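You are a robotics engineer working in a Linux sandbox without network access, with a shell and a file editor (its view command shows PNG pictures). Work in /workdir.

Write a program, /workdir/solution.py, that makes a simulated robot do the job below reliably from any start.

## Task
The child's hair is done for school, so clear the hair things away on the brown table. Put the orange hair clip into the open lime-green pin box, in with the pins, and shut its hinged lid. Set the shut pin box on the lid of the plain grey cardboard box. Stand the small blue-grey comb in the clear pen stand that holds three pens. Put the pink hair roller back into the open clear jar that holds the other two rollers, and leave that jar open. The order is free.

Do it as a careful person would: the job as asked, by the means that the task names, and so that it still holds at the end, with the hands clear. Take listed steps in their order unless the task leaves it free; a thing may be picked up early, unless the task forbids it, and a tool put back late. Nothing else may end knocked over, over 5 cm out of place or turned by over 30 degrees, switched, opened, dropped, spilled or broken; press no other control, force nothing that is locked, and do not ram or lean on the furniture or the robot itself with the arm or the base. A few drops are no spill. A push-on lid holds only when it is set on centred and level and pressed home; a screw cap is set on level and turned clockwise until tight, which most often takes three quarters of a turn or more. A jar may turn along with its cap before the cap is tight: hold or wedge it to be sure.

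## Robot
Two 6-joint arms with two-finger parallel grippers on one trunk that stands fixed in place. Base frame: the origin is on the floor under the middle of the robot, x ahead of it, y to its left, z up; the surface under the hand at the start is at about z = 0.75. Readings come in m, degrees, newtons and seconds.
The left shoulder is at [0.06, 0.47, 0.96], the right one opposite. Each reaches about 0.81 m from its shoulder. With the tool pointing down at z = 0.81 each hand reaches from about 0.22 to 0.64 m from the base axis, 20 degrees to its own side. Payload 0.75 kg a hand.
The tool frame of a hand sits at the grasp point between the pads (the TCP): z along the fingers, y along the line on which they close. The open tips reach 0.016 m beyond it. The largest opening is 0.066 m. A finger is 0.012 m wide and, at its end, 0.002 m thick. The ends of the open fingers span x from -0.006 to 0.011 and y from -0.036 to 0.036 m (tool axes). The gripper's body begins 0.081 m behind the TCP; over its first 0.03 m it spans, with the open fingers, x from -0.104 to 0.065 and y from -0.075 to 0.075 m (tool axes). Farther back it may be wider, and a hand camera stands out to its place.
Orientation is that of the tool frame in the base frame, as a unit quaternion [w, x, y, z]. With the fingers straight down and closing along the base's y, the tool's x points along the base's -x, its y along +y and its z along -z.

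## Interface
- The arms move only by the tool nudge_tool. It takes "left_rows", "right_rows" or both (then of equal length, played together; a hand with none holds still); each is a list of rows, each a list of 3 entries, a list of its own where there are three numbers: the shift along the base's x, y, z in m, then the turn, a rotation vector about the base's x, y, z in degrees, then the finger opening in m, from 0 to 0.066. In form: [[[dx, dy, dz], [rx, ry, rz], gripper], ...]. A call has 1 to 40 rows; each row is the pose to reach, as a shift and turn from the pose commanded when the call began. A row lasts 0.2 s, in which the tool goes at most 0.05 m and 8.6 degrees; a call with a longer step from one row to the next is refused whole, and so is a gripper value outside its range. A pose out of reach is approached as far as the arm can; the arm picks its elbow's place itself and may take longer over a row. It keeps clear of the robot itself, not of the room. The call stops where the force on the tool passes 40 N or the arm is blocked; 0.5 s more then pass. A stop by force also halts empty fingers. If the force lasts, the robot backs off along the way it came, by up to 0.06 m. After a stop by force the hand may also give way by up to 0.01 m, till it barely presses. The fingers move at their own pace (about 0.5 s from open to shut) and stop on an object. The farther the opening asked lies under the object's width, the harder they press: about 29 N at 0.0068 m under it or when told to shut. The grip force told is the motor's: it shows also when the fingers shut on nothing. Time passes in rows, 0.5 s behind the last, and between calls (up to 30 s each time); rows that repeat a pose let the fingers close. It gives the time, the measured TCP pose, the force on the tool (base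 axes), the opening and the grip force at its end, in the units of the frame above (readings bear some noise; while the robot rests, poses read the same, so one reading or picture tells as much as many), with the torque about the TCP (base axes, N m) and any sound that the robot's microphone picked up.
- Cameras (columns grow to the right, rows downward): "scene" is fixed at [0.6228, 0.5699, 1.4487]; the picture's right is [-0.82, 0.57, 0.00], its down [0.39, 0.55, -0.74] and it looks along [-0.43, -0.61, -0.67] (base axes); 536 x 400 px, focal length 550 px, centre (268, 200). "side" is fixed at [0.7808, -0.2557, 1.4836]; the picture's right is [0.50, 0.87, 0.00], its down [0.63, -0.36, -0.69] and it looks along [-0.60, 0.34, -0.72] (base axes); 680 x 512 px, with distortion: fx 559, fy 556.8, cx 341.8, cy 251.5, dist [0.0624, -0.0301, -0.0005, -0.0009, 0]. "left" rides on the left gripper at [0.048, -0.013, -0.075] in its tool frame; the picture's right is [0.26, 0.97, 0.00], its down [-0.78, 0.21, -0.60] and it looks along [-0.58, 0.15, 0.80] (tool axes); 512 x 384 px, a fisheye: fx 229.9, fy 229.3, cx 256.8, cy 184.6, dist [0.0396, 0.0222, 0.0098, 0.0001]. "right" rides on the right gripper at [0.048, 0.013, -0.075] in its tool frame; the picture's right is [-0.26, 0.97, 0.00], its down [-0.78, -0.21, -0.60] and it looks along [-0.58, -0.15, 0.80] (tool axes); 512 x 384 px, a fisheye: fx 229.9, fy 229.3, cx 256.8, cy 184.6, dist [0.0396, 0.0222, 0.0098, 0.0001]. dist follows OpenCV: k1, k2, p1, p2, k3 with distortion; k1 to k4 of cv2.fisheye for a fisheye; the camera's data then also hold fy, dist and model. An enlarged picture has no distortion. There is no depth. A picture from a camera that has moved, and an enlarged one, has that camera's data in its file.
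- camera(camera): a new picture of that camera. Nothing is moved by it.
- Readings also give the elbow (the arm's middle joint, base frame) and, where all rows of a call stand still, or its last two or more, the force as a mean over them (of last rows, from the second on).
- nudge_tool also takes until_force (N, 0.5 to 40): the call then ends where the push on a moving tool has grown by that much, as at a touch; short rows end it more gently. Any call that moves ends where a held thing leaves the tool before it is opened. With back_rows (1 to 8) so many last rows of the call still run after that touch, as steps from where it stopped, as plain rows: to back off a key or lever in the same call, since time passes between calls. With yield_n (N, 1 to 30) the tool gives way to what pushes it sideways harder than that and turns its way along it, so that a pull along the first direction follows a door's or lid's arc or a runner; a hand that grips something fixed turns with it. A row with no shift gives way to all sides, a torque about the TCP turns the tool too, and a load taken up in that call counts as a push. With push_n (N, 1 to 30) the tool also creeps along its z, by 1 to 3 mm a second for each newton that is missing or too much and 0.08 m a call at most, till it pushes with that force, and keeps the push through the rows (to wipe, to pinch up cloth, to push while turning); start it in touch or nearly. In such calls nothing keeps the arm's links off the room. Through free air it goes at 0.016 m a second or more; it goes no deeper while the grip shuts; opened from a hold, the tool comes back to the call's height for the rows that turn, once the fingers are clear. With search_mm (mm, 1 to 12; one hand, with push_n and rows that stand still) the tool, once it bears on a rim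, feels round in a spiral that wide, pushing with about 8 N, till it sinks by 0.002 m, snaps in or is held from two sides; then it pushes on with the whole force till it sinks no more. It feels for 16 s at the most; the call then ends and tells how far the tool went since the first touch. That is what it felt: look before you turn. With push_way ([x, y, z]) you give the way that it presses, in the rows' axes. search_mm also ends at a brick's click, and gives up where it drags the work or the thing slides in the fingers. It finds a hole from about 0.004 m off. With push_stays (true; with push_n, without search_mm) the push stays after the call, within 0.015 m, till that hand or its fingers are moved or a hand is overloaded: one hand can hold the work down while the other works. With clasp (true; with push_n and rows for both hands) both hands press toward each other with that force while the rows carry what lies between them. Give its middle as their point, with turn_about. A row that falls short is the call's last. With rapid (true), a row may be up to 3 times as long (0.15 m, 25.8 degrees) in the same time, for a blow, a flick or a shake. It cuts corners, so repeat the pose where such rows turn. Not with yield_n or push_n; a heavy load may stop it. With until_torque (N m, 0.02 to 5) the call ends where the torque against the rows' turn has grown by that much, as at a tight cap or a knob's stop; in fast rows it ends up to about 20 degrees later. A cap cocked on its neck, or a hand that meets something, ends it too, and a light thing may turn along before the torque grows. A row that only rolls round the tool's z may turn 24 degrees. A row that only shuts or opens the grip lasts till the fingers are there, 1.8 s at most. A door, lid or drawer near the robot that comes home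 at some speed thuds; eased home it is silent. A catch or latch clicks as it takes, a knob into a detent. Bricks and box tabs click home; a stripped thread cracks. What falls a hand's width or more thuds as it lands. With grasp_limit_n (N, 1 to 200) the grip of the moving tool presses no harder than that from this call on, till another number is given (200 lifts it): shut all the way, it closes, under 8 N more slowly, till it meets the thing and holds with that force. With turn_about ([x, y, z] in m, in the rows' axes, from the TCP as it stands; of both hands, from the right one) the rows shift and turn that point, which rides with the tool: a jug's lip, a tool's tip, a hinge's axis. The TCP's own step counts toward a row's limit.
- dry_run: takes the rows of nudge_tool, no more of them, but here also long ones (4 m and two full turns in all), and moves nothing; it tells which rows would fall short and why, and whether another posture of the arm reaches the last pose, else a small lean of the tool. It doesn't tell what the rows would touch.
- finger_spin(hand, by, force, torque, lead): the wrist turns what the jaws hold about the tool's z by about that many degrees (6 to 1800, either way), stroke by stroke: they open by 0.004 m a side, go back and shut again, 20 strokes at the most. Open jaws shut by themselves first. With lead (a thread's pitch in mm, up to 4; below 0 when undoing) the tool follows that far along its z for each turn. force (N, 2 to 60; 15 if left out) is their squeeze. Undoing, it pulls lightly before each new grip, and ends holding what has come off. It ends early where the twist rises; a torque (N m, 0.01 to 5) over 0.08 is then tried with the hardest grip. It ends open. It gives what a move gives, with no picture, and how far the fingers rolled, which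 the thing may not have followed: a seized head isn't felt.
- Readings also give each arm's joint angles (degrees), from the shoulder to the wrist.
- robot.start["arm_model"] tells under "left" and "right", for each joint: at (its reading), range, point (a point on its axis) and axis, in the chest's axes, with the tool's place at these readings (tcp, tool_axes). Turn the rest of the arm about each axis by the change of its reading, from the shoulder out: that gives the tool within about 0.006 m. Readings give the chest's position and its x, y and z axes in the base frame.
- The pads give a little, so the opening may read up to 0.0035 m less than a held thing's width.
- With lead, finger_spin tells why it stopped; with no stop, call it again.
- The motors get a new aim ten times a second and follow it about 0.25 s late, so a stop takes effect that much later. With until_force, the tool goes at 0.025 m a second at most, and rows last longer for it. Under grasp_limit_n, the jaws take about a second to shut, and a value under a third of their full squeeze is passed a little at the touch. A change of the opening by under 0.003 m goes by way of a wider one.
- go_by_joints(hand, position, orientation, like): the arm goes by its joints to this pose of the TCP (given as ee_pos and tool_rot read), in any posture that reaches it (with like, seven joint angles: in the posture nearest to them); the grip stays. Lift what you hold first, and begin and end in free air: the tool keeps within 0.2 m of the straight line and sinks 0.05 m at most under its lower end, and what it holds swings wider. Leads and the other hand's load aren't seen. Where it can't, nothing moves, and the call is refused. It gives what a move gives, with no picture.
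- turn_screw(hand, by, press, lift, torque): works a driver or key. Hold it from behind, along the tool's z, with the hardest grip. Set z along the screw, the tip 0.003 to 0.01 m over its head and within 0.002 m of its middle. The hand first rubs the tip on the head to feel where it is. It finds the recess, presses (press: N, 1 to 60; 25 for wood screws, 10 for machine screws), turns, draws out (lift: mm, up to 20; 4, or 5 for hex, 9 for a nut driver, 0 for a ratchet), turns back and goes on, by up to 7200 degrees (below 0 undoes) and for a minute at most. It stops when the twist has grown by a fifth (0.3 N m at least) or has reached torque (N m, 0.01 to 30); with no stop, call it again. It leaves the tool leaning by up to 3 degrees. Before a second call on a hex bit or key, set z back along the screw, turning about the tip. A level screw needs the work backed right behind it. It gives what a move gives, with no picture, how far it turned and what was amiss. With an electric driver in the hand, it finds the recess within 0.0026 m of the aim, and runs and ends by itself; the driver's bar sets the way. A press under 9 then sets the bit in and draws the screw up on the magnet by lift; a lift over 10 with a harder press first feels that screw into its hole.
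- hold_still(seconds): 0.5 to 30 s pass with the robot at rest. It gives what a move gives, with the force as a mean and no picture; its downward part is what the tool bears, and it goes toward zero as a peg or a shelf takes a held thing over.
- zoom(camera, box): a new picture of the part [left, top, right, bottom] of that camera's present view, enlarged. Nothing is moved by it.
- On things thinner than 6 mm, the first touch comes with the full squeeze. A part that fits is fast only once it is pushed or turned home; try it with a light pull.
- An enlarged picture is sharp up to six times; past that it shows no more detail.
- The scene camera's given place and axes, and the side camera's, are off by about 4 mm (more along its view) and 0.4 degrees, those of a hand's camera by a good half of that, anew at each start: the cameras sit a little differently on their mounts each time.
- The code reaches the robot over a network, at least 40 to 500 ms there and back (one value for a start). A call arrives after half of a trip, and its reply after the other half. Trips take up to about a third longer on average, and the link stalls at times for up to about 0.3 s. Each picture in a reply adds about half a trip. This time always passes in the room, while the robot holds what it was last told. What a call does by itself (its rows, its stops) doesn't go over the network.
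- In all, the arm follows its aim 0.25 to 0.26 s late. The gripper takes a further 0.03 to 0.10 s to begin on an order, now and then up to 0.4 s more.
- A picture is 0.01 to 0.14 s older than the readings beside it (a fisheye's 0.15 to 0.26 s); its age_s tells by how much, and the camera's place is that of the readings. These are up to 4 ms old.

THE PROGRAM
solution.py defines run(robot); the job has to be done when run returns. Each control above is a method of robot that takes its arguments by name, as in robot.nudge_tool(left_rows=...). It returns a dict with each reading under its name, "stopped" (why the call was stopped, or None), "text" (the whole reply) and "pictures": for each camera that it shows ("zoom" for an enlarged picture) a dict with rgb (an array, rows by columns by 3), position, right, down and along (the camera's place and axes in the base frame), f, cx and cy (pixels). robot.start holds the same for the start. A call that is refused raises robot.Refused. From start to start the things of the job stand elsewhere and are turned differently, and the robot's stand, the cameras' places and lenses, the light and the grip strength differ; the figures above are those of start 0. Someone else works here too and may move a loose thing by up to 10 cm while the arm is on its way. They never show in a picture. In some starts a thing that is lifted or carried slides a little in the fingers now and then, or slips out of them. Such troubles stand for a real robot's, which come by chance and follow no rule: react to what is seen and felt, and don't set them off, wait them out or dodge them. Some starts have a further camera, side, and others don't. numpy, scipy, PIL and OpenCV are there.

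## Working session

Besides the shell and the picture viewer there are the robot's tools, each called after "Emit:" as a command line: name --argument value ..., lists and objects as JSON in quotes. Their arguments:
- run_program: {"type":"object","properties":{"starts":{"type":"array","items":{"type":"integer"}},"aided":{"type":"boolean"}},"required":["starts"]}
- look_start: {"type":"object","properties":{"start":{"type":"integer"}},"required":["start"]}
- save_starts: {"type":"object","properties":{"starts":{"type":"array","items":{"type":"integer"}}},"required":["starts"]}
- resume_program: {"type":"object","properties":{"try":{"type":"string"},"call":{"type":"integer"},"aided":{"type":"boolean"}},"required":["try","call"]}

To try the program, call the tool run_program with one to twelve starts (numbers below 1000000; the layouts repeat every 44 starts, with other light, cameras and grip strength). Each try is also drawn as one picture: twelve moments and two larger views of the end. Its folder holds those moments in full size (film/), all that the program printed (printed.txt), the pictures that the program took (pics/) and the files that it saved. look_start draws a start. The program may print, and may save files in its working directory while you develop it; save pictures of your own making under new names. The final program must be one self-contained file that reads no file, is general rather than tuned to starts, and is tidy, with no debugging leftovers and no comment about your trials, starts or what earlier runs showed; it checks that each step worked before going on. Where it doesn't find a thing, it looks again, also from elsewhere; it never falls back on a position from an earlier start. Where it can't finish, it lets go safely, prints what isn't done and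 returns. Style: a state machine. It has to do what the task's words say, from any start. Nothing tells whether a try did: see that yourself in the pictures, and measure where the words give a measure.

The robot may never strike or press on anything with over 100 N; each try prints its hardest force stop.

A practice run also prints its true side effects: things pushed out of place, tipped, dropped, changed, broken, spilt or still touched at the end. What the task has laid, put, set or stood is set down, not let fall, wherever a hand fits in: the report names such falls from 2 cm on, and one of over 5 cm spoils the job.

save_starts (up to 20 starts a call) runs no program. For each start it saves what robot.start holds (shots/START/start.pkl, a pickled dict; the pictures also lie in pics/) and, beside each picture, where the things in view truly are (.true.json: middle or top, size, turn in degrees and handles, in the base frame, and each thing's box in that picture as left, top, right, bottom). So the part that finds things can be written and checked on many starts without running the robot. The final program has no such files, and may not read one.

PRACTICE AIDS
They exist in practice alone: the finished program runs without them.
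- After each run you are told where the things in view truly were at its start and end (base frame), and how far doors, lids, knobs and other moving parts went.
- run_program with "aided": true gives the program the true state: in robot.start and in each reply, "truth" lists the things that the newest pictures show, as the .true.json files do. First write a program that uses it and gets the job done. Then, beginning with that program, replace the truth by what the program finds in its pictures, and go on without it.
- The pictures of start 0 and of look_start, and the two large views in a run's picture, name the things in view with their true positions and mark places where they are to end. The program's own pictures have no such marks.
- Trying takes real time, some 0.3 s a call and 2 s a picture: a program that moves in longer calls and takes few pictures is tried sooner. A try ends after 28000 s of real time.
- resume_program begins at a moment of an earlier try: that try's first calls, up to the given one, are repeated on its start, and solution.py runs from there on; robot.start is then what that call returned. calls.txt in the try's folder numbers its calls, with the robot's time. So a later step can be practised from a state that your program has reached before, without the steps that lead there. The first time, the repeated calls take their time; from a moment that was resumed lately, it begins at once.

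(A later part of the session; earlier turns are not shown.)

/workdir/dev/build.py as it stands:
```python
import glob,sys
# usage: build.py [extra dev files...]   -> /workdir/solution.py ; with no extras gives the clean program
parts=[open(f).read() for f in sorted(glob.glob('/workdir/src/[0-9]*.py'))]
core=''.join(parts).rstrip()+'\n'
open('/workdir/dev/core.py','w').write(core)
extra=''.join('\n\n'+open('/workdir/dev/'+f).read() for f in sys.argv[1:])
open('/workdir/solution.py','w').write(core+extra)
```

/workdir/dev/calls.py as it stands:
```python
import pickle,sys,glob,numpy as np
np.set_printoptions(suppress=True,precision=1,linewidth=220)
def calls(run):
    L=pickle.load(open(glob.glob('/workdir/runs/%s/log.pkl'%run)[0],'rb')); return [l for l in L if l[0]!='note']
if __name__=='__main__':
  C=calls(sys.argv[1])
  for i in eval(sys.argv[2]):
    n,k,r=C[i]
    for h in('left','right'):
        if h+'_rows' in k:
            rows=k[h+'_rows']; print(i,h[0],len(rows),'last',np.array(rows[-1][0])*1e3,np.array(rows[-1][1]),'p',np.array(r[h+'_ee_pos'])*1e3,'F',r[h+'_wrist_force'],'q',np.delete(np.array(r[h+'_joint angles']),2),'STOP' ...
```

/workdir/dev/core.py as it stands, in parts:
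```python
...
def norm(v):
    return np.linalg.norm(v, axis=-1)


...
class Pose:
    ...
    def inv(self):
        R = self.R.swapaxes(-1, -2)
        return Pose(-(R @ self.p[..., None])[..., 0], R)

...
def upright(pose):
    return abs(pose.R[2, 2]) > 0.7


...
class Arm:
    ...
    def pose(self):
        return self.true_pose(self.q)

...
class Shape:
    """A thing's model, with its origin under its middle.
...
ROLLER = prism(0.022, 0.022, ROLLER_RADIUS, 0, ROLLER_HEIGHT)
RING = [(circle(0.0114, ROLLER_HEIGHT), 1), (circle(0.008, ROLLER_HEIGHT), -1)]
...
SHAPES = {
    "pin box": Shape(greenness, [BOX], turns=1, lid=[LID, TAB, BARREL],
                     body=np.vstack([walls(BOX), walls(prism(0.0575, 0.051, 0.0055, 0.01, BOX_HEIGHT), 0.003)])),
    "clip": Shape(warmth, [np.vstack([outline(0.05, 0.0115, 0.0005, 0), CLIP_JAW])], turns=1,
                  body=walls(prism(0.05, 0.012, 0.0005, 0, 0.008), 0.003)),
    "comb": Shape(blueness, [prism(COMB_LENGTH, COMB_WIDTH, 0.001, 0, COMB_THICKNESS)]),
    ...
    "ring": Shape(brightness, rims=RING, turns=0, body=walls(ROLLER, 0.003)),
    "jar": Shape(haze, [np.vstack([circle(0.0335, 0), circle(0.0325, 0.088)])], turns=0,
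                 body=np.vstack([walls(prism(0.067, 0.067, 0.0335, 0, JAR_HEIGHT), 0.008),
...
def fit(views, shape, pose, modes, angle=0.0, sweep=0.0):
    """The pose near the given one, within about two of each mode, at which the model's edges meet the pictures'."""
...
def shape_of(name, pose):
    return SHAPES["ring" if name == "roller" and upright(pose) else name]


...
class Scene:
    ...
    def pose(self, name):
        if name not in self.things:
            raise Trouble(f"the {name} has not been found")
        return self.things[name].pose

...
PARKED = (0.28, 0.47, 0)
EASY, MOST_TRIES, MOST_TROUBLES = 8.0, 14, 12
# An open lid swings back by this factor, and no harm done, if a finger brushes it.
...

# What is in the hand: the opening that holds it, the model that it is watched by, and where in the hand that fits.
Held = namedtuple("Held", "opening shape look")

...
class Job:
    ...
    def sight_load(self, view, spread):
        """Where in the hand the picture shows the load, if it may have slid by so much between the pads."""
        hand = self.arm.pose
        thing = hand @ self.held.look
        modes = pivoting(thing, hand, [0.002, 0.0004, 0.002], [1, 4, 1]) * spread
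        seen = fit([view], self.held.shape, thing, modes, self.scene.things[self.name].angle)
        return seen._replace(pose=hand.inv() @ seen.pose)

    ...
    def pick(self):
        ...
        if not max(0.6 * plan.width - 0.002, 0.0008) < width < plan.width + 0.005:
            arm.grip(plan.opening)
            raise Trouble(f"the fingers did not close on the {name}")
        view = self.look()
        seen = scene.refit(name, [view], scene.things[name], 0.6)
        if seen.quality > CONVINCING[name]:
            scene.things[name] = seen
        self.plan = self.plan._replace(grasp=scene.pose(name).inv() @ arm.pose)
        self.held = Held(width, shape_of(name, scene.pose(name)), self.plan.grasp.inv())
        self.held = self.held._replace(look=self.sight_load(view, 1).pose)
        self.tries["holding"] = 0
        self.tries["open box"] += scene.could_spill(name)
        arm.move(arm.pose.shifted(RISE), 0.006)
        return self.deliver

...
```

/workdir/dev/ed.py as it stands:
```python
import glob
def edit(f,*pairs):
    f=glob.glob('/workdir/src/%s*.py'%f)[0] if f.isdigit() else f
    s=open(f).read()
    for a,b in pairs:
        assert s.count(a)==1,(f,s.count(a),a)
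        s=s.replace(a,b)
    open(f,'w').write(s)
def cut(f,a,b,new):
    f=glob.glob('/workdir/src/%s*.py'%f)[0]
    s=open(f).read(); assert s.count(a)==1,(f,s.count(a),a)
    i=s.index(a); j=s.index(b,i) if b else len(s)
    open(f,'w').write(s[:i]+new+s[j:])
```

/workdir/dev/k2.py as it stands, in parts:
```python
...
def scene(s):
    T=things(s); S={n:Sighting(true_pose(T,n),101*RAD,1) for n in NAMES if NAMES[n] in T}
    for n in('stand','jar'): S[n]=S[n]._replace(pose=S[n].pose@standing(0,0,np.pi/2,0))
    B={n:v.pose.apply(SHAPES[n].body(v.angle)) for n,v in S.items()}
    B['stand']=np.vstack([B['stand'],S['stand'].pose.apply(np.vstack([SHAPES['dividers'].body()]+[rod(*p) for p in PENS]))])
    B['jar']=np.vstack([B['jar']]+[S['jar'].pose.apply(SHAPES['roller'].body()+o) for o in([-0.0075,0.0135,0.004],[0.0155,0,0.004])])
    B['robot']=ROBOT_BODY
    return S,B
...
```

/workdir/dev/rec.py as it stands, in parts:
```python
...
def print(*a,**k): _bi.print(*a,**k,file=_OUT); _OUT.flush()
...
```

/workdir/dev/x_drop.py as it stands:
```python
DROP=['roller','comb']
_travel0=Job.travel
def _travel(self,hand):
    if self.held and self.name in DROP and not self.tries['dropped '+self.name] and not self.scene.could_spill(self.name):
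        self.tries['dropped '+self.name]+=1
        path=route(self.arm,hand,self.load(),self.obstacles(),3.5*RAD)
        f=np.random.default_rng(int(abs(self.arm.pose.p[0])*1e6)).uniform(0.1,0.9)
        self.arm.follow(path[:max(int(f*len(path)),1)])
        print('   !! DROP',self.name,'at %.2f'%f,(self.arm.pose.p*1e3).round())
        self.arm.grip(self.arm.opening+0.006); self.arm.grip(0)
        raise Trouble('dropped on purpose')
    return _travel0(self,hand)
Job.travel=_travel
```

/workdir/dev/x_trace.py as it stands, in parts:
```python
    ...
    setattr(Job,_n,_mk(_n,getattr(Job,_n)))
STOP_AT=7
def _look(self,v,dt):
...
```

View /workdir/v/a.png

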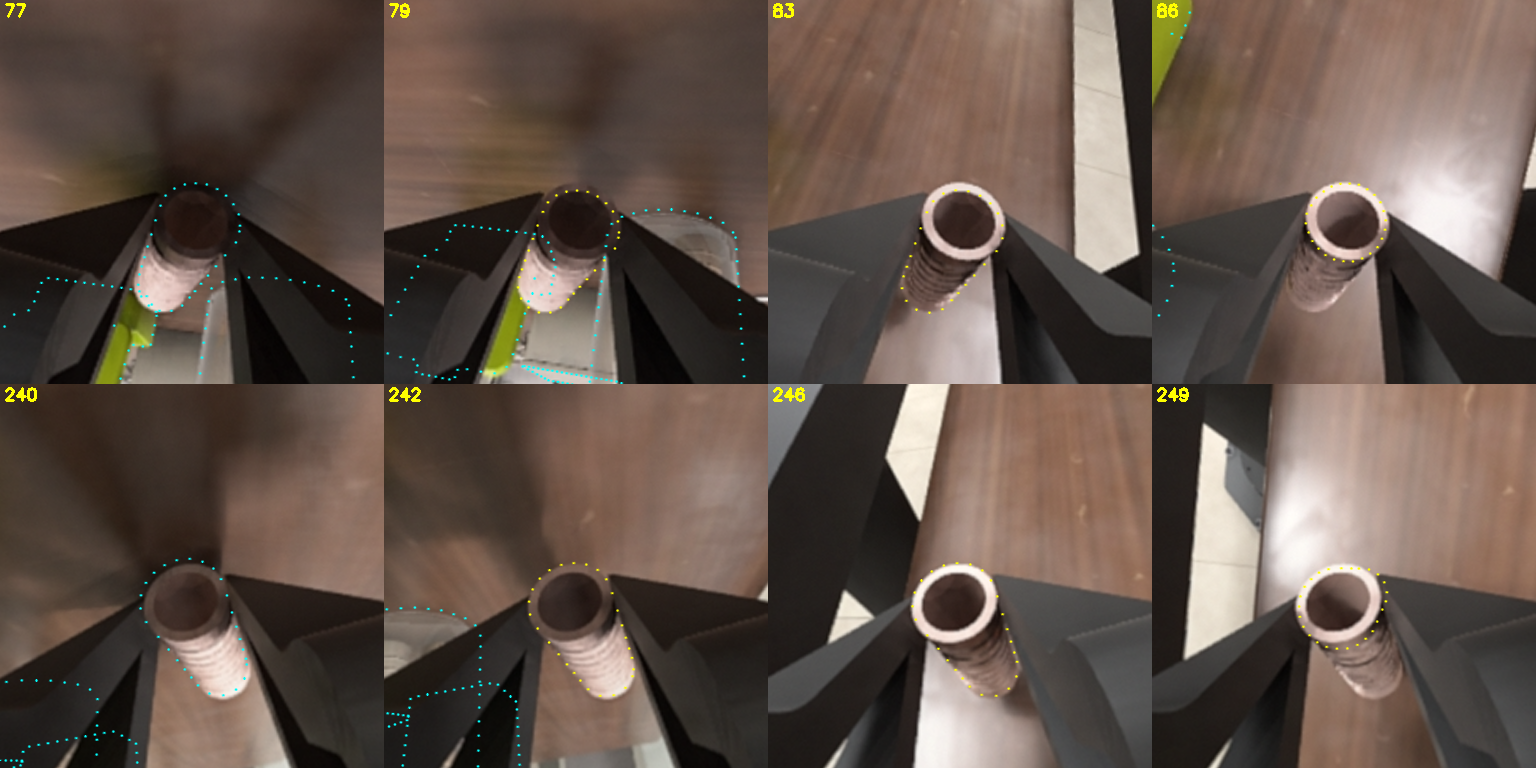

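```bash
cd /workdir/runs; for d in 02[5-9]_* 03[0-7]_*; do if [ -f $d/out.txt ]; then awk -v d=$d '/^== (pick|deliver|shut)/{st=$2" "$3} /left the tool|has slipped/{ if ($0 ~ /Trouble/) print d, st, substr($0,1,70)}' $d/out.txt; fi; done; ls -d 02[5-9]_* 03[0-7]_* | wc -l; cat ../src/50_sight.py
```

```text
025_start20 pick comb Trouble: the left arm stopped: stopped in row 6 (left hand): the held 
025_start20 deliver pin Trouble: the left arm stopped: stopped in row 10 (left hand): the held
031_start18 deliver comb Trouble: the left arm stopped: stopped in row 9 (left hand): the held 
031_start19 deliver comb Trouble: the left arm stopped: stopped in row 12 (left hand): the held
031_start19 deliver comb Trouble: the left arm stopped: stopped in row 7 (left hand): the held 
031_start19 deliver pin Trouble: the right arm stopped: stopped in row 9 (right hand): the hel
032_start22 deliver comb Trouble: the left arm stopped: stopped in row 7 (left hand): the held 
032_start22 deliver comb Trouble: the left arm stopped: stopped in row 1 (left hand): the held 
032_start35 pick pin Trouble: the left arm stopped: stopped in row 6 (left hand): the held 
032_start6 deliver pin Trouble: the right arm stopped: stopped in row 8 (right hand): the hel
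032_start6 deliver pin Trouble: the left arm stopped: stopped in row 7 (left hand): the held 
033_start11 deliver pin Trouble: the right arm stopped: stopped in row 7 (right hand): the hel
033_start16 deliver pin Trouble: the right arm stopped: stopped in row 8 (right hand): the hel
033_start23 deliver pin Trouble: the left arm stopped: stopped in row 9 (left hand): the held 
034_start32 pick comb Trouble: the right arm stopped: stopped in row 6 (right hand): the hel
035_start41 deliver comb Trouble: the left arm stopped: stopped in row 17 (left hand): the held
035_start43 pick pin Trouble: the right arm stopped: stopped in row 6 (right hand): the hel
037_start5 pick pin Trouble: the right arm stopped: stopped in row 6 (right hand): the hel
60


# ---------------------------------------------------------------- finding things in pictures

Sighting = namedtuple("Sighting", "pose angle quality")


def on_table(shift, twist):
    """The ways, one a row, in which a standing thing's pose may be off."""
    return np.array([[shift, 0, 0, 0, 0, 0], [0, shift, 0, 0, 0, 0], [0, 0, 0, 0, 0, twist]])


def pivoting(thing, pivot, shifts, turns):
    """The ways in which a thing may be off: shifted along the pivot's axes, or turned about them by some degrees."""
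    spins = pivot.R.T * np.array(turns)[:, None] * RAD
    return np.vstack([np.c_[pivot.R.T * np.array(shifts)[:, None], 0 * spins],
                      np.c_[np.cross(spins, thing.p - pivot.p), spins]])


def edge_probes(view, shape, parts):
    """Points along the edges that the view shows: two corners each, the share between them, and a sign."""
    probes, first = [], 0
    signs = [1] * (len(parts) - len(shape.rims)) + [sign for _, sign in shape.rims]
    pixels = [np.float32(view.project(part)) for part in parts]
    rings = [cv2.convexHull(px, returnPoints=False).ravel() for px in pixels]
    for index, (part, px, ring, sign) in enumerate(zip(parts, pixels, rings, signs)):
        ends = np.roll(ring, -1)
        run = np.r_[0, np.cumsum(norm(px[ends] - px[ring]) + 1e-3)]
        count = max(int(norm(np.ptp(part, axis=0)) / 0.0013), 32)
        at = np.interp((np.arange(count) + 0.5) / count * run[-1], run, np.arange(len(run)))
        a, b, share = ring[at.astype(int)], ends[at.astype(int)], at % 1
        free, spots = np.ones(count, bool), px[a] + share[:, None] * (px[b] - px[a])
        for other in (pixels[k][rings[k]] for k in range(len(parts)) if shape.lid and k != index):
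            outward = unit(np.roll(other, -1, 0) - other)[:, ::-1] * [1, -1]
            free[1:] &= ((spots[1:, None] - other) * outward).sum(-1).max(1) > 1
        probes.append(np.c_[first + a, first + b, share, np.full(count, sign)][free])
        first += len(part)
    a, b, share, sign = np.vstack(probes).T
    return a.astype(int), b.astype(int), share[:, None], sign[:, None]


def edge_profiles(view, shape, parts, moved, reach, width):
    """How edge-like the picture is across each probe, and how far each of the moved models shifts the probe."""
    a, b, share, sign = edge_probes(view, shape, parts)
    corners = np.vstack(parts)
    along = unit(corners[b] - corners[a])
    points = corners[a] + share * (corners[b] - corners[a])
    px = view.project(points)
    tangent = unit(view.project(points + 1e-4 * along) - px)
    normal = tangent[:, ::-1] * [1, -1]
    scale = view.f[0] / np.median(norm(points - view.pose.p))
    span, sigma = int(2 * reach * scale) + 12, max(2 * width * scale, 1.2)
    across = px[:, None] + normal[:, None] * np.arange(-span, span + 1)[:, None] / 2
    lines = [np.float32(np.clip(across + k * tangent[:, None], -1e4, 1e4)) for k in (-1.3, 0, 1.3)]
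    values = np.mean([cv2.remap(view.cue(shape.cue), line, None, cv2.INTER_LINEAR) for line in lines], 0)
    shown = cv2.remap(view.cue(View.shown), lines[1], None, cv2.INTER_NEAREST)
    step = -np.gradient(gaussian_filter1d(values, sigma, axis=1), axis=1) * 2.5 * sigma * sign
    shown = minimum_filter1d(shown, 2 * int(sigma) + 3, axis=1)
    response = np.where(step > 0, 1, 0.3) * step / (np.abs(step) + 0.4) * shown
    shifts = ((view.project(moved[:, a] + share * (moved[:, b] - moved[:, a])) - px) * normal).sum(-1) * 2
    return response, shown[:, span], shifts, min(scale / 1500, 1)


def fit(views, shape, pose, modes, angle=0.0, sweep=0.0):
    """The pose near the given one, within about two of each mode, at which the model's edges meet the pictures'."""
    random = np.random.default_rng(0)
    count, at = len(modes) + 1, np.zeros(len(modes) + 1)

    def placed(x):
        return [pose.nudged(x[:-1] @ modes).apply(part) for part in shape.parts(angle + x[-1] * sweep)]

    quality, scale = 0.0, 1.0
    while True:
        parts = placed(at)
        moved = np.array([np.vstack(placed(at + 0.01 * e)) for e in np.eye(count)])
        reach = 100 * scale * norm(norm(moved - np.vstack(parts)).T).max()
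        looks = [edge_profiles(v, shape, parts, moved, 2.5 * reach, 0.15 * reach) for v in views]
        seen = max(sum(weight * shown.sum() for _, shown, _, weight in looks),
                   0.5 * sum(weight * len(shown) for _, shown, _, weight in looks))

        def rate(steps):
            total = 0
            for response, _, shifts, weight in looks:
                rows, columns = response.shape
                index = np.clip(100 * np.float32(steps) @ np.float32(shifts) + columns / 2, 0, columns - 1)
                total = total + weight * response[np.arange(rows), index.astype(np.int32)].sum(1)
            return total / seen - 0.002 * ((at + steps) ** 2).sum(1)

        steps = np.vstack([np.zeros(count), random.uniform(-2, 2, (250 * count, count)) * scale])
        for keep, spread in ((12, 0.3), (6, 0.12), (3, 0.05)):
            steps = steps[np.argsort(-rate(steps))[:keep]]
            steps = np.vstack([steps, np.repeat(steps, 300 // keep, 0) + random.normal(size=(300, count)) * spread * scale])
        rating = rate(steps)
        at, quality = at + steps[np.argsort(-rating)[:8]].mean(0), rating.max()
        if reach < 0.002:
            return Sighting(pose.nudged(at[:-1] @ modes), angle + at[-1] * sweep, quality)
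        scale *= 0.3


def peaks(scores, count, apart):
    """Row and column of the highest scores that lie so many cells apart."""
    scores = scores.copy()
    for _ in range(count):
        i, j = np.unravel_index(scores.argmax(), scores.shape)
        cv2.circle(scores, (int(j), int(i)), apart, -1, -1)
        yield i, j


def candidates(views, shape, count, near, span, z=TABLE):
    """The likeliest standing poses of a thing, from matching its outlines to the pictures laid on their levels."""
    cell = 0.001 if shape.rims is RING else 0.002
    xs, ys = (np.arange(a, b, cell) for a, b in zip(near[:2] - span - 0.012, near[:2] + span + 0.012))
    loops = shape.rims + [(solid[:20] * [1, 1, 0] + level * UP, 1) for solid in shape.solids
                          for level in {0, round(solid[20:, 2].mean(), 3)}]
    layers = []
    for loop, _ in loops:
        points = grid(xs, ys, [z + loop[0, 2]]).reshape(len(xs), len(ys), 3)
        slopes, seen = 0, 0.5
        for view in views:
            shown = cv2.erode(view.sample(view.cue(View.shown), points), np.ones((5, 5)))
            step = np.array(np.gradient(blur(view.sample(view.cue(shape.cue), points), 0.8))) * 3
            slopes, seen = slopes + shown * step / (np.hypot(*step) + 0.4), seen + shown
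        layers.append(np.float32(slopes / np.sqrt(seen * np.maximum(seen, 0.5 + 0.6 * len(views)))))
    half = int(max(norm(loop[:, :2]).max() for loop, _ in loops) / cell) + 4
    yaws = np.arange(0, 2 * np.pi / max(shape.turns, 2), 7.5 * RAD) if shape.turns else [0.0]
    scores = np.zeros((len(yaws), len(xs), len(ys)), np.float32)
    for score, yaw in zip(scores, yaws):
        for layer, (loop, sign) in zip(layers, loops):
            corners = ((loop @ turn(2, yaw).T)[:, 1::-1] / cell + half) * 16
            inside = cv2.fillConvexPoly(np.zeros((2 * half + 1,) * 2, np.uint8), np.int32(corners), 255, cv2.LINE_8, 4)
            kernels = np.float32(np.gradient(blur(np.float32(inside), 0.8)))
            kernels *= sign / np.hypot(*kernels).sum() / len(loops)
            score += sum(cv2.filter2D(g, -1, k, borderType=cv2.BORDER_CONSTANT) for g, k in zip(layer, kernels))
    return [Sighting(standing(xs[i], ys[j], yaws[scores[:, i, j].argmax()], z), 0.0, float(scores[:, i, j].max()))
            for i, j in peaks(scores.max(0), count, max(int(0.012 / cell), half // 2))]


def strength(views, cue, points):
    """How strongly the views that show each of a 2-d array of points agree on the cue there."""
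    shown = np.array([view.sample(view.cue(View.shown), points) for view in views])
    values = np.array([view.sample(view.cue(cue), points) for view in views])
    return (np.clip(values, 0, 0.5) * shown).sum(0) / np.maximum(shown.sum(0), min(len(views), 2))


def find_pens(views, stand):
    """The pens in the stand, as pairs of ends in its frame: thin leaning lines that end in a cap of their colour."""
    cell, half = 0.0015, 50
    across, levels = cell * np.arange(-half, half + 1), np.linspace(0.03, 0.108, 14)
    steps = np.round(4.8 * turn(2, np.arange(8) * np.pi / 8)[:, :2, 0]).astype(int)
    votes = np.zeros((len(levels), len(across), len(across), len(PEN_COLOURS)), np.float32)
    for layer, level in zip(votes, levels):
        points, seen = stand.apply(grid(across, across, [level])).reshape(len(across), -1, 3), 0.2
        for view in views:
            light, rg, gb = (blur(view.sample(c, points), 0.8) for c in view.cue(View.tones))
            colour = np.dstack([light, 3 * rg, 3 * gb])
            ridge = np.sqrt(np.max([((colour - np.roll(colour, s, (0, 1))) * (colour - np.roll(colour, -s, (0, 1))))
                                    .sum(-1).clip(0) for s in steps], 0))
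            like = np.dstack([ridge / (ridge + 0.3) * (np.clip(likeness(rg, gb), 0, 1) if level > start else 1)
                              for likeness, start in PEN_COLOURS])
            weight = view.sample(view.cue(View.shown), points) * min(view.f[0] / norm(view.pose.p - stand.p) / 1000, 1)
            layer += weight[..., None] * np.log(0.1 + like)
            seen = seen + weight[..., None]
        layer[:] = blur(np.exp((layer - 0.4) / seen), 0.8) * (3 if level > 0.088 else 1)
    ends = grid(*[np.arange(-0.029, 0.03, 0.003)] * 2, *[np.arange(-0.06, 0.061, 0.002)] * 2)
    tops = np.array([STAND_FLOOR, STAND_HEIGHT, *levels])
    lines = ends[:, :2] + (tops[:, None, None] - STAND_FLOOR) / (levels[-1] - STAND_FLOOR) * (ends[:, 2:] - ends[:, :2])
    lines = lines[:, np.abs(lines[1]).max(-1) < STAND_SIDE / 2 - 0.003]
    i, j = np.round(lines[2:] / cell + half).astype(int).transpose(2, 0, 1)
    pens = []
    for score in votes[np.arange(len(levels))[:, None], i, j].mean(0).T:
        foot, top = np.c_[lines[:, score > 0.97 * score.max()].mean(1), tops][[0, -1]]
        pens.append((foot, foot + PEN_LENGTH * unit(top - foot)))
    return pens
```

```bash
cd /workdir/dev; cat > sl.py <<'EOF'
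from calls import *
import re
for d in sorted(glob.glob('/workdir/runs/'+sys.argv[1])):
    try: C=calls(d.split('/')[-1])
    except Exception as e: continue
    for i,(n,k,r) in enumerate(C):
        if r.get('stopped') and 'left the tool' in r['stopped']:
            h='left' if 'left_rows' in k else 'right'
            def tr(j,names): return {t['name']:((np.array(t['centre'])*1e3).round().astype(int).tolist(),t.get('tilt',0),t.get('angle',t.get('turned_to'))) for t in C[j][2].get('truth') or [] if t['name'] in names}
            p=np.array(C[i-1][2][h+'_ee_pos']); T=[t for t in C[i-1][2].get('truth') or [] if t['name'] in('pin box','fine comb','hair roller','orange hair clip')]
            if not T: continue
            nm=min(T,key=lambda t:np.linalg.norm(t['centre']-p)-0.03*(t['name']=='pin box'))['name']
            aft=next((tr(j,[nm,nm+' lid']) for j in range(i+1,min(i+25,len(C))) if nm in tr(j,[nm])),None)
            print(d[14:],i,nm,'hand z %.0f'%((r[h+'_ee_pos'][2]-.75)*1e3),'before',tr(i-1,[nm,nm+' lid']),'after',aft)
EOF
python3 sl.py '0[23]*' | cut -c1-260
```

```text
Traceback (most recent call last):
  File "/workdir/dev/sl.py", line 10, in <module>
    p=np.array(C[i-1][2][h+'_ee_pos']); T=[t for t in C[i-1][2].get('truth') or [] if t['name'] in('pin box','fine comb','hair roller','orange hair clip')]
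               ~~~~~~~~~^^^^^^^^^^^^^
KeyError: 'left_ee_pos'
```

```bash
cd /workdir/dev; sed -i "s/p=np.array(C\[i-1\]\[2\]\[h+'_ee_pos'\]);/p=np.array(next(C[j][2][h+'_ee_pos'] for j in range(i-1,0,-1) if h+'_ee_pos' in C[j][2]));/" sl.py; python3 sl.py '0[23]*' | cut -c1-260
```

```text
023_start30 105 fine comb hand z 127 before {'fine comb': ([254, 34, 773], 97, None)} after {'fine comb': ([260, 43, 751], 90, None)}
025_start20 100 fine comb hand z 46 before {'fine comb': ([283, 0, 752], 90, None)} after {'fine comb': ([282, 1, 751], 90, None)}
025_start20 295 pin box hand z 155 before {'pin box': ([429, -98, 784], 1, None), 'pin box lid': ([430, -98, 798], 0, None)} after {'pin box': ([420, -47, 760], 0, None), 'pin box lid': ([420, -47, 774], 0, None)}
031_start18 105 fine comb hand z 137 before {'fine comb': ([287, -4, 779], 90, None)} after {'fine comb': ([321, 29, 751], 90, None)}
031_start19 169 fine comb hand z 171 before {'fine comb': ([285, -3, 780], 90, None)} after {'fine comb': ([340, 73, 751], 90, None)}
031_start19 230 fine comb hand z 18 before {'fine comb': ([288, 52, 751], 90, None)} after {'fine comb': ([286, 51, 752], 90, None)}
031_start19 236 fine comb hand z 114 before {'fine comb': ([285, 52, 776], 91, None)} after {'fine comb': ([289, 49, 751], 90, None)}
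031_start19 449 pin box hand z 70 before {'pin box': ([470, -105, 789], 1, None), 'pin box lid': ([470, -105, 802], 0, None)} after None
032_start22 74 fine comb hand z 116 before {'fine comb': ([252, 203, 781], 90, None)} after {'fine comb': ([267, 203, 751], 90, None)}
032_start22 140 fine comb hand z 49 before {'fine comb': ([272, 206, 752], 90, None)} after {'fine comb': ([272, 207, 751], 90, None)}
032_start35 167 pin box hand z 59 before {'pin box': ([294, 104, 760], 0, None), 'pin box lid': ([293, 104, 774], 0, None)} after {'pin box': ([294, 102, 760], 0, None), 'pin box lid': ([293, 103, 774], 0, None)}
032_start6 202 pin box hand z 159 before {'pin box': ([522, 48, 773], 0, None), 'pin box lid': ([521, 48, 787], 0, None)} after {'pin box': ([509, 23, 760], 0, None), 'pin box lid': ([508, 24, 774], 0, None)}
032_start6 269 pin box hand z 132 before {'pin box': ([333, 44, 791], 1, None), 'pin box lid': ([332, 44, 805], 0, None)} after {'pin box': ([329, 77, 760], 0, None), 'pin box lid': ([328, 77, 774], 0, None)}
033_start11 208 pin box hand z 116 before {'pin box': ([547, -53, 789], 0, None), 'pin box lid': ([547, -52, 803], 0, None)} after {'pin box': ([525, -61, 760], 0, None), 'pin box lid': ([525, -60, 774], 0, None)}
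033_start16 172 pin box hand z 102 before {'pin box': ([313, -128, 792], 0, None), 'pin box lid': ([313, -128, 806], 0, None)} after {'pin box': ([331, -178, 760], 0, None), 'pin box lid': ([331, -178, 774], 0, None)}
033_start23 174 pin box hand z 110 before {'pin box': ([438, -18, 788], 0, None), 'pin box lid': ([437, -18, 801], 0, None)} after {'pin box': ([463, 31, 760], 0, None), 'pin box lid': ([463, 31, 774], 0, None)}
034_start32 93 fine comb hand z 48 before {'fine comb': ([396, 9, 752], 90, None)} after {'fine comb': ([398, 11, 751], 90, None)}
035_start41 80 fine comb hand z 240 before {'fine comb': ([249, 32, 784], 90, None)} after {'fine comb': ([308, 124, 751], 90, None)}
035_start43 208 pin box hand z 61 before {'pin box': ([653, -122, 760], 0, None), 'pin box lid': ([653, -123, 774], 0, None)} after {'pin box': ([650, -123, 760], 0, None), 'pin box lid': ([650, -123, 774], 0, None)}
037_start5 330 pin box hand z 60 before {'pin box': ([397, -111, 760], 0, None), 'pin box lid': ([398, -111, 774], 0, None)} after {'pin box': ([397, -111, 760], 0, None), 'pin box lid': ([398, -111, 774], 0, None)}
```

```bash
cd /workdir/dev; cat > /tmp/e.py <<'EOF'
import sys; sys.path.insert(0,'/workdir/dev')
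from ed import *
edit('40',("""    "jar": Shape(haze,""","""    "other ring": Shape(brightness, rims=[(rim * [1, 1, 0], sign) for rim, sign in RING], turns=0, body=ROLLER),
    "jar": Shape(haze,"""))
edit('70',("""    return SHAPES["ring" if name == "roller" and upright(pose) else name]
""","""    \"\"\"The model to fit; an upright roller's side is in shade, so it is known by the ring that is on top.\"\"\"
    if name == "roller" and upright(pose):
        return SHAPES["ring" if pose.R[2, 2] > 0 else "other ring"]
    return SHAPES[name]
"""))
edit('80',("""# What is in the hand: the opening that holds it, the model that it is watched by, and where in the hand that fits.
Held = namedtuple("Held", "opening shape look")""","""# What is in the hand: the opening that holds it, and where in the hand its model fits the pictures.
Held = namedtuple("Held", "opening look")"""),
("fit([view], self.held.shape, thing,","fit([view], shape_of(self.name, thing), thing,"),
("Held(width, shape_of(name, scene.pose(name)), self.plan.grasp.inv())","Held(width, self.plan.grasp.inv())"),
("EASY, MOST_TRIES, MOST_TROUBLES = 8.0, 14, 12","EASY, MOST_TRIES, MOST_TROUBLES = 8.0, 14, 16"))
EOF
python3 /tmp/e.py; sed -i "s/^STOP_AT=7/STOP_AT=11/" x_trace.py; sed -i "s/^DROP=.*/DROP=['roller']/" x_drop.py; python3 build.py x_trace.py x_drop.py rec.py; python3 -c "import core"
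```

```text
(no output)
```

Emit:
run_program --starts '[12,9,27,33]' --aided true

```text
start 12: the program ran to its end; ended at 767 s after 373 calls; force stops 0; side effects: none; picture: runs/038_start12/film.png
truly, at the start (base frame, m): orange hair clip middle [0.375, -0.285, 0.751], turned -152.0 degrees; pin box middle [0.432, -0.003, 0.76], turned 86.0 degrees; pin box lid middle [0.392, 0.0, 0.799], turned to 101.1 degrees (shut 0.0, open 115.0); gift box lid middle [0.54, 0.04, 0.811], turned -90.0 degrees; fine comb middle [0.251, 0.2, 0.751], turned -90.0 degrees; pen stand middle [0.42, 0.23, 0.788], turned -90.0 degrees; hair roller middle [0.292, 0.074, 0.78], turned -41.0 degrees; roller jar middle [0.4, 0.1, 0.794], turned -90.0 degrees; pen middle [0.413, 0.203, 0.811], turned -91.0 degrees; pen middle [0.413, 0.236, 0.812], turned -87.0 degrees; pen middle [0.43, 0.242, 0.808], turned -89.0 degrees; hair roller middle [0.392, 0.114, 0.784], turned -145.0 degrees; hair roller middle [0.415, 0.1, 0.784], turned -145.0 degrees; charging plug middle [0.524, 0.245, 0.753], turned 141.0 degrees; hair pin middle [0.418, -0.002, 0.755], turned 91.0 degrees; hair pin middle [0.432, -0.003, 0.755], turned 86.0 degrees
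truly, at the end (base frame, m): orange hair clip middle [0.54, 0.042, 0.82], turned 101.0 degrees; pin box middle [0.542, 0.042, 0.823], turned 74.0 degrees; pin box lid middle [0.543, 0.042, 0.837], turned to -0.0 degrees (shut 0.0, open 115.0); gift box lid middle [0.54, 0.04, 0.811], turned -90.0 degrees; fine comb middle [0.405, 0.225, 0.801], turned -89.0 degrees; pen stand middle [0.42, 0.23, 0.788], turned -90.0 degrees; hair roller middle [0.394, 0.088, 0.784], turned -60.0 degrees; roller jar middle [0.4, 0.101, 0.794], turned -89.0 degrees; pen middle [0.414, 0.236, 0.813], turned -85.0 degrees; pen middle [0.43, 0.242, 0.808], turned -89.0 degrees; folded notice middle [0.523, 0.444, 0.765], its own corners [[0.44, 0.408, 0.75], [0.46, 0.392, 0.807], [0.561, 0.516, 0.807], [0.541, 0.533, 0.75]], 53% lying open; pen middle [0.413, 0.203, 0.811], turned -91.0 degrees; hair piece middle [0.51, -0.325, 0.753], its own corners [[0.491, -0.185, 0.753], [0.471, -0.425, 0.753], [0.543, -0.465, 0.753], [0.529, -0.185, 0.753]], 100% lying open; hairbrush middle [0.598, -0.358, 0.77], turned -90.0 degrees; charging plug middle [0.524, 0.245, 0.753], turned 141.0 degrees; phone middle [0.596, 0.353, 0.754], turned 141.0 degrees
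truly, parts that move: pin box lid turns from 0 (shut) to 115 (open) degrees: 101.1 at the start, 0 to 101.1 on the way, -0 at the end; orange hair clip jaw turns from 0 (shut) to 26 (open) degrees: -0 at the start, -0 to -0 on the way, -0 at the end; section clip jaw turns from 0 (shut) to 26 (open) degrees: -0 at the start, -0 to -0 on the way, -0 at the end

start 9: the program ran to its end; ended at 608 s after 303 calls; force stops 1, the hardest at 40 N; side effects: none; picture: runs/038_start9/film.png
truly, at the start (base frame, m): orange hair clip middle [0.273, -0.139, 0.751], turned -35.0 degrees; pin box middle [0.436, 0.007, 0.76], turned 51.0 degrees; pin box lid middle [0.405, 0.032, 0.799], turned to 101.1 degrees (shut 0.0, open 115.0); gift box lid middle [0.59, 0.09, 0.811], turned -90.0 degrees; fine comb middle [0.301, 0.25, 0.751], turned -90.0 degrees; pen stand middle [0.47, 0.28, 0.788], turned -90.0 degrees; hair roller middle [0.35, -0.018, 0.78], turned -166.0 degrees; roller jar middle [0.45, 0.15, 0.794], turned -90.0 degrees; orange hair clip jaw middle [0.275, -0.141, 0.758], turned to -0.0 degrees (shut 0.0, open 26.0); hair roller middle [0.443, 0.163, 0.784], turned -145.0 degrees; pen middle [0.463, 0.253, 0.811], turned -91.0 degrees; hair roller middle [0.466, 0.15, 0.784], turned -145.0 degrees; hair pin middle [0.437, 0.007, 0.755], turned 51.0 degrees; hair pin middle [0.426, 0.016, 0.755], turned 56.0 degrees; hair pin middle [0.447, -0.002, 0.755], turned 46.0 degrees; pen middle [0.463, 0.286, 0.812], turned -87.0 degrees
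truly, at the end (base frame, m): orange hair clip middle [0.591, 0.092, 0.82], turned -18.0 degrees; pin box middle [0.59, 0.09, 0.823], turned 119.0 degrees; pin box lid middle [0.59, 0.09, 0.837], turned to -0.0 degrees (shut 0.0, open 115.0); gift box lid middle [0.59, 0.09, 0.811], turned -90.0 degrees; fine comb middle [0.455, 0.273, 0.805], turned 90.0 degrees; pen stand middle [0.47, 0.28, 0.788], turned -90.0 degrees; hair roller middle [0.444, 0.138, 0.784], turned 79.0 degrees; roller jar middle [0.451, 0.149, 0.794], turned -90.0 degrees; pen middle [0.464, 0.286, 0.813], turned -86.0 degrees; pen middle [0.48, 0.292, 0.808], turned -89.0 degrees; pen middle [0.463, 0.253, 0.812], turned -91.0 degrees; folded notice middle [0.574, 0.493, 0.765], its own corners [[0.49, 0.458, 0.75], [0.51, 0.442, 0.807], [0.611, 0.566, 0.807], [0.591, 0.583, 0.75]], 53% lying open; hair piece middle [0.56, -0.275, 0.753], its own corners [[0.541, -0.135, 0.753], [0.521, -0.375, 0.753], [0.593, -0.415, 0.753], [0.579, -0.135, 0.753]], 100% lying open; hair roller middle [0.443, 0.163, 0.784], turned -144.0 degrees; charging plug middle [0.574, 0.295, 0.753], turned 141.0 degrees; hair roller middle [0.466, 0.149, 0.784], turned -145.0 degrees
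truly, parts that move: pin box lid turns from 0 (shut) to 115 (open) degrees: 101.1 at the start, 0 to 101.1 on the way, -0 at the end; orange hair clip jaw turns from 0 (shut) to 26 (open) degrees: -0 at the start, -0 to -0 on the way, -0 at the end; section clip jaw turns from 0 (shut) to 26 (open) degrees: -0 at the start, -0 to -0 on the way, -0 at the end

start 27: the program ran to its end; ended at 516 s after 274 calls; force stops 0; side effects: none; picture: runs/038_start27/film.png
truly, at the start (base frame, m): orange hair clip middle [0.532, -0.163, 0.751], turned 131.0 degrees; pin box middle [0.515, -0.047, 0.76], turned 59.0 degrees; pin box lid middle [0.481, -0.027, 0.799], turned to 101.1 degrees (shut 0.0, open 115.0); gift box lid middle [0.601, 0.163, 0.811], turned -45.0 degrees; fine comb middle [0.284, 0.071, 0.751], turned -45.0 degrees; pen stand middle [0.382, 0.212, 0.788], turned -45.0 degrees; hair roller middle [0.445, 0.009, 0.78], turned 104.0 degrees; roller jar middle [0.46, 0.106, 0.794], turned -45.0 degrees; pen middle [0.373, 0.211, 0.812], turned -42.0 degrees; pen middle [0.396, 0.188, 0.811], turned -46.0 degrees; pen middle [0.381, 0.228, 0.808], turned -44.0 degrees; hair roller middle [0.445, 0.11, 0.784], turned -100.0 degrees; hair roller middle [0.471, 0.117, 0.784], turned -100.0 degrees; hair pin middle [0.503, -0.04, 0.755], turned 64.0 degrees; hair pin middle [0.515, -0.048, 0.755], turned 59.0 degrees; orange hair clip jaw middle [0.53, -0.161, 0.758], turned to -0.0 degrees (shut 0.0, open 26.0)
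truly, at the end (base frame, m): orange hair clip middle [0.602, 0.159, 0.82], turned -43.0 degrees; pin box middle [0.602, 0.161, 0.823], turned 136.0 degrees; pin box lid middle [0.602, 0.161, 0.837], turned to -0.0 degrees (shut 0.0, open 115.0); gift box lid middle [0.601, 0.163, 0.811], turned -45.0 degrees; fine comb middle [0.375, 0.197, 0.801], turned -44.0 degrees; pen stand middle [0.382, 0.212, 0.788], turned -45.0 degrees; hair roller middle [0.462, 0.094, 0.784], turned 127.0 degrees; roller jar middle [0.46, 0.106, 0.794], turned -46.0 degrees; folded notice middle [0.304, 0.436, 0.765], its own corners [[0.27, 0.352, 0.75], [0.295, 0.355, 0.807], [0.279, 0.514, 0.807], [0.253, 0.511, 0.75]], 53% lying open; phone middle [0.419, 0.423, 0.754], turned -174.0 degrees; pen middle [0.381, 0.228, 0.808], turned -44.0 degrees; pen middle [0.373, 0.212, 0.813], turned -41.0 degrees; charging plug middle [0.445, 0.296, 0.753], turned -174.0 degrees; pen middle [0.396, 0.188, 0.812], turned -46.0 degrees
truly, parts that move: pin box lid turns from 0 (shut) to 115 (open) degrees: 101.1 at the start, -0 to 101.1 on the way, -0 at the end; orange hair clip jaw turns from 0 (shut) to 26 (open) degrees: -0 at the start, -0 to -0 on the way, -0 at the end

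start 33: the program ran to its end; ended at 612 s after 317 calls; force stops 0; side effects: none; picture: runs/038_start33/film.png
truly, at the start (base frame, m): orange hair clip middle [0.532, -0.16, 0.751], turned -175.0 degrees; pin box middle [0.568, -0.073, 0.76], turned 149.0 degrees; pin box lid middle [0.548, -0.107, 0.799], turned to 101.1 degrees (shut 0.0, open 115.0); gift box lid middle [0.566, 0.127, 0.811], turned -45.0 degrees; fine comb middle [0.248, 0.036, 0.751], turned -45.0 degrees; pen stand middle [0.346, 0.177, 0.788], turned -45.0 degrees; hair roller middle [0.457, -0.124, 0.78], turned -41.0 degrees; roller jar middle [0.424, 0.071, 0.794], turned -45.0 degrees; pen middle [0.337, 0.176, 0.812], turned -42.0 degrees; pen middle [0.36, 0.153, 0.811], turned -46.0 degrees; pen middle [0.345, 0.192, 0.808], turned -44.0 degrees; hair roller middle [0.409, 0.075, 0.784], turned -100.0 degrees; hair roller middle [0.435, 0.081, 0.784], turned -100.0 degrees; charging plug middle [0.409, 0.261, 0.753], turned -174.0 degrees; orange hair clip jaw middle [0.529, -0.16, 0.758], turned to -0.0 degrees (shut 0.0, open 26.0); folded notice middle [0.269, 0.401, 0.765], its own corners [[0.234, 0.317, 0.75], [0.26, 0.32, 0.807], [0.244, 0.479, 0.807], [0.218, 0.476, 0.75]], 53% lying open
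truly, at the end (base frame, m): orange hair clip middle [0.568, 0.125, 0.82], turned 115.0 degrees; pin box middle [0.567, 0.127, 0.823], turned 149.0 degrees; pin box lid middle [0.567, 0.127, 0.837], turned to -0.0 degrees (shut 0.0, open 115.0); gift box lid middle [0.566, 0.127, 0.811], turned -45.0 degrees; fine comb middle [0.343, 0.159, 0.804], turned -44.0 degrees; pen stand middle [0.346, 0.177, 0.788], turned -45.0 degrees; hair roller middle [0.428, 0.056, 0.784], turned 168.0 degrees; roller jar middle [0.424, 0.069, 0.794], turned -42.0 degrees; folded notice middle [0.269, 0.401, 0.765], its own corners [[0.234, 0.317, 0.75], [0.26, 0.32, 0.807], [0.244, 0.479, 0.807], [0.218, 0.476, 0.75]], 53% lying open; phone middle [0.384, 0.388, 0.754], turned -174.0 degrees; pen middle [0.345, 0.192, 0.808], turned -44.0 degrees; pen middle [0.338, 0.176, 0.813], turned -41.0 degrees; charging plug middle [0.409, 0.261, 0.753], turned -174.0 degrees; pen middle [0.361, 0.153, 0.812], turned -46.0 degrees; radio tuning knob middle [0.627, 0.407, 0.777], turned to 0.0 degrees (shut 0.0, open 270.0); card wallet flap middle [0.691, 0.436, 0.869], turned to -0.0 degrees (shut 0.0, open 170.0)
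truly, parts that move: pin box lid turns from 0 (shut) to 115 (open) degrees: 101.1 at the start, 0 to 104.5 on the way, -0 at the end; orange hair clip jaw turns from 0 (shut) to 26 (open) degrees: -0 at the start, -0 to -0 on the way, -0 at the end; radio tuning knob turns from 0 (shut) to 270 (open) degrees: 0 at the start, 0 to 0 on the way, 0 at the end; trinket box lid turns from 0 (shut) to 105 (open) degrees: -0 at the start, -0 to -0 on the way, -0 at the end; card wallet flap turns from 0 (shut) to 170 (open) degrees: -0 at the start, -0 to -0 on the way, -0 at the end
```

```bash
cd /workdir/dev; python3 rep.py 038 | cut -c1-200
```

```text
##### 038_start12
  roller>jar l5.6
      !! DROP roller at 0.56 [306. 70. 901.]
      ~~ 41 heard thud
      Trouble: dropped on purpose
      follow roller #63 LOST [0. 0.] 0.0° q0.49
  roller> l10.6
      Trouble: there is no place to set the roller down
      Trouble: there is no place to set the roller down
      Trouble: there is no place to set the roller down
      Trouble: there is no place to set the roller down
      follow roller #124 LOST [0. 0.] 0.0° q0.31
  roller> l10.7
      >> #127-128 hair roller [-28. 53. 0.] yaw -35.0 173.0 tilt 90
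      follow roller #131 LOST [0. 0.] 0.0° q0.44
      follow roller #132 [-13.3 46.8] 29.7° q0.33
  roller> r10.6 | roller> r9.1 | roller>jar l6.0
      lowered #215 err [-0.9 1.9 -3.9] 0.6°
  comb>stand l3.3 | clip>pin r3.5
      >> #291-292 orange hair clip [ 4. -6. 0.] yaw -152.0 -150.0 tilt 0
  pin box>lid r0.5 | pin box>grey r4.8
      lowered #362 err [ 2. 2.8 -1.3] 1.3°
      real 542 s, cpu 96 s, calls 374 looks 70 76F 78 80 82 84 131 147F 149F 248F 255F 257 336 344F
##### 038_start27
  roller>jar l5.2
      !! DROP roller at 0.79 [462. 60. 919.]
      Trouble: dropped on purpose
      follow roller #65 [16.6 39.1] 0.0° q0.38
  roller>jar l8.7 | comb>stand l2.8 | clip>pin r3.7
      >> #143-144 orange hair clip [61. 1. 0.] yaw 131.0 137.0 tilt 0
      follow clip #145 LOST [0. 0.] 0.0° q0.69
      >> #145-146 orange hair clip [26. 1. 0.] yaw 137.0 140.0 tilt 0
      follow clip #146 [88.8 0.9] 12.5° q0.38
  clip>pin r7.0 | pin box>lid r0.4 | pin box> r8.5
      lowered #227 err [ 1.8 4.6 -0.7] 1.1°
  pin box>grey l4.8
      real 372 s, cpu 56 s, calls 275 looks 11F 56F 116 241F 245F 255F 257F
##### 038_start33
  roller> r8.6
      !! DROP roller at 0.77 [438. -41. 840.]
      Trouble: dropped on purpose
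      follow roller #66 LOST [0. 0.] 0.0° q0.37
  roller> r10.6 | roller>jar l5.7 | comb>stand l2.8 | pin box> r7.1
      lowered #212 err [ 1.5 3.1 -0.3] 0.8°
  clip>pin r3.5
      hold #245 SLID 11.6 q 0.40 0.58 0.56 [ 2.5 0.3 -2.9] -0.6°
  pin box>lid r0.7 | pin box>grey l4.9
      real 444 s, cpu 75 s, calls 318 looks 80F 158 160 245F 247F
##### 038_start9
  roller>jar l5.6
      !! DROP roller at 0.53 [340. -22. 900.]
      ~~ 42 heard thud
      Trouble: dropped on purpose
      follow roller #64 LOST [0. 0.] 0.0° q0.48
  roller> r15.7 | roller> r9.0
      >> #107-108 hair roller [-2. -2. 0.] yaw 123.0 124.0 tilt 178
  roller>jar l5.7 | comb>stand l3.2
      !! stopped 182 stopped in row 3 (left hand): the force on the tool passed its limit at 40 e134
  clip>pin r3.2 | pin box>lid l0.5
      follow pin box #263 [ 2.8 -3.6] 0.5° q0.50 lid 0.5
  pin box>grey l8.4
      real 425 s, cpu 62 s, calls 304 looks 
```

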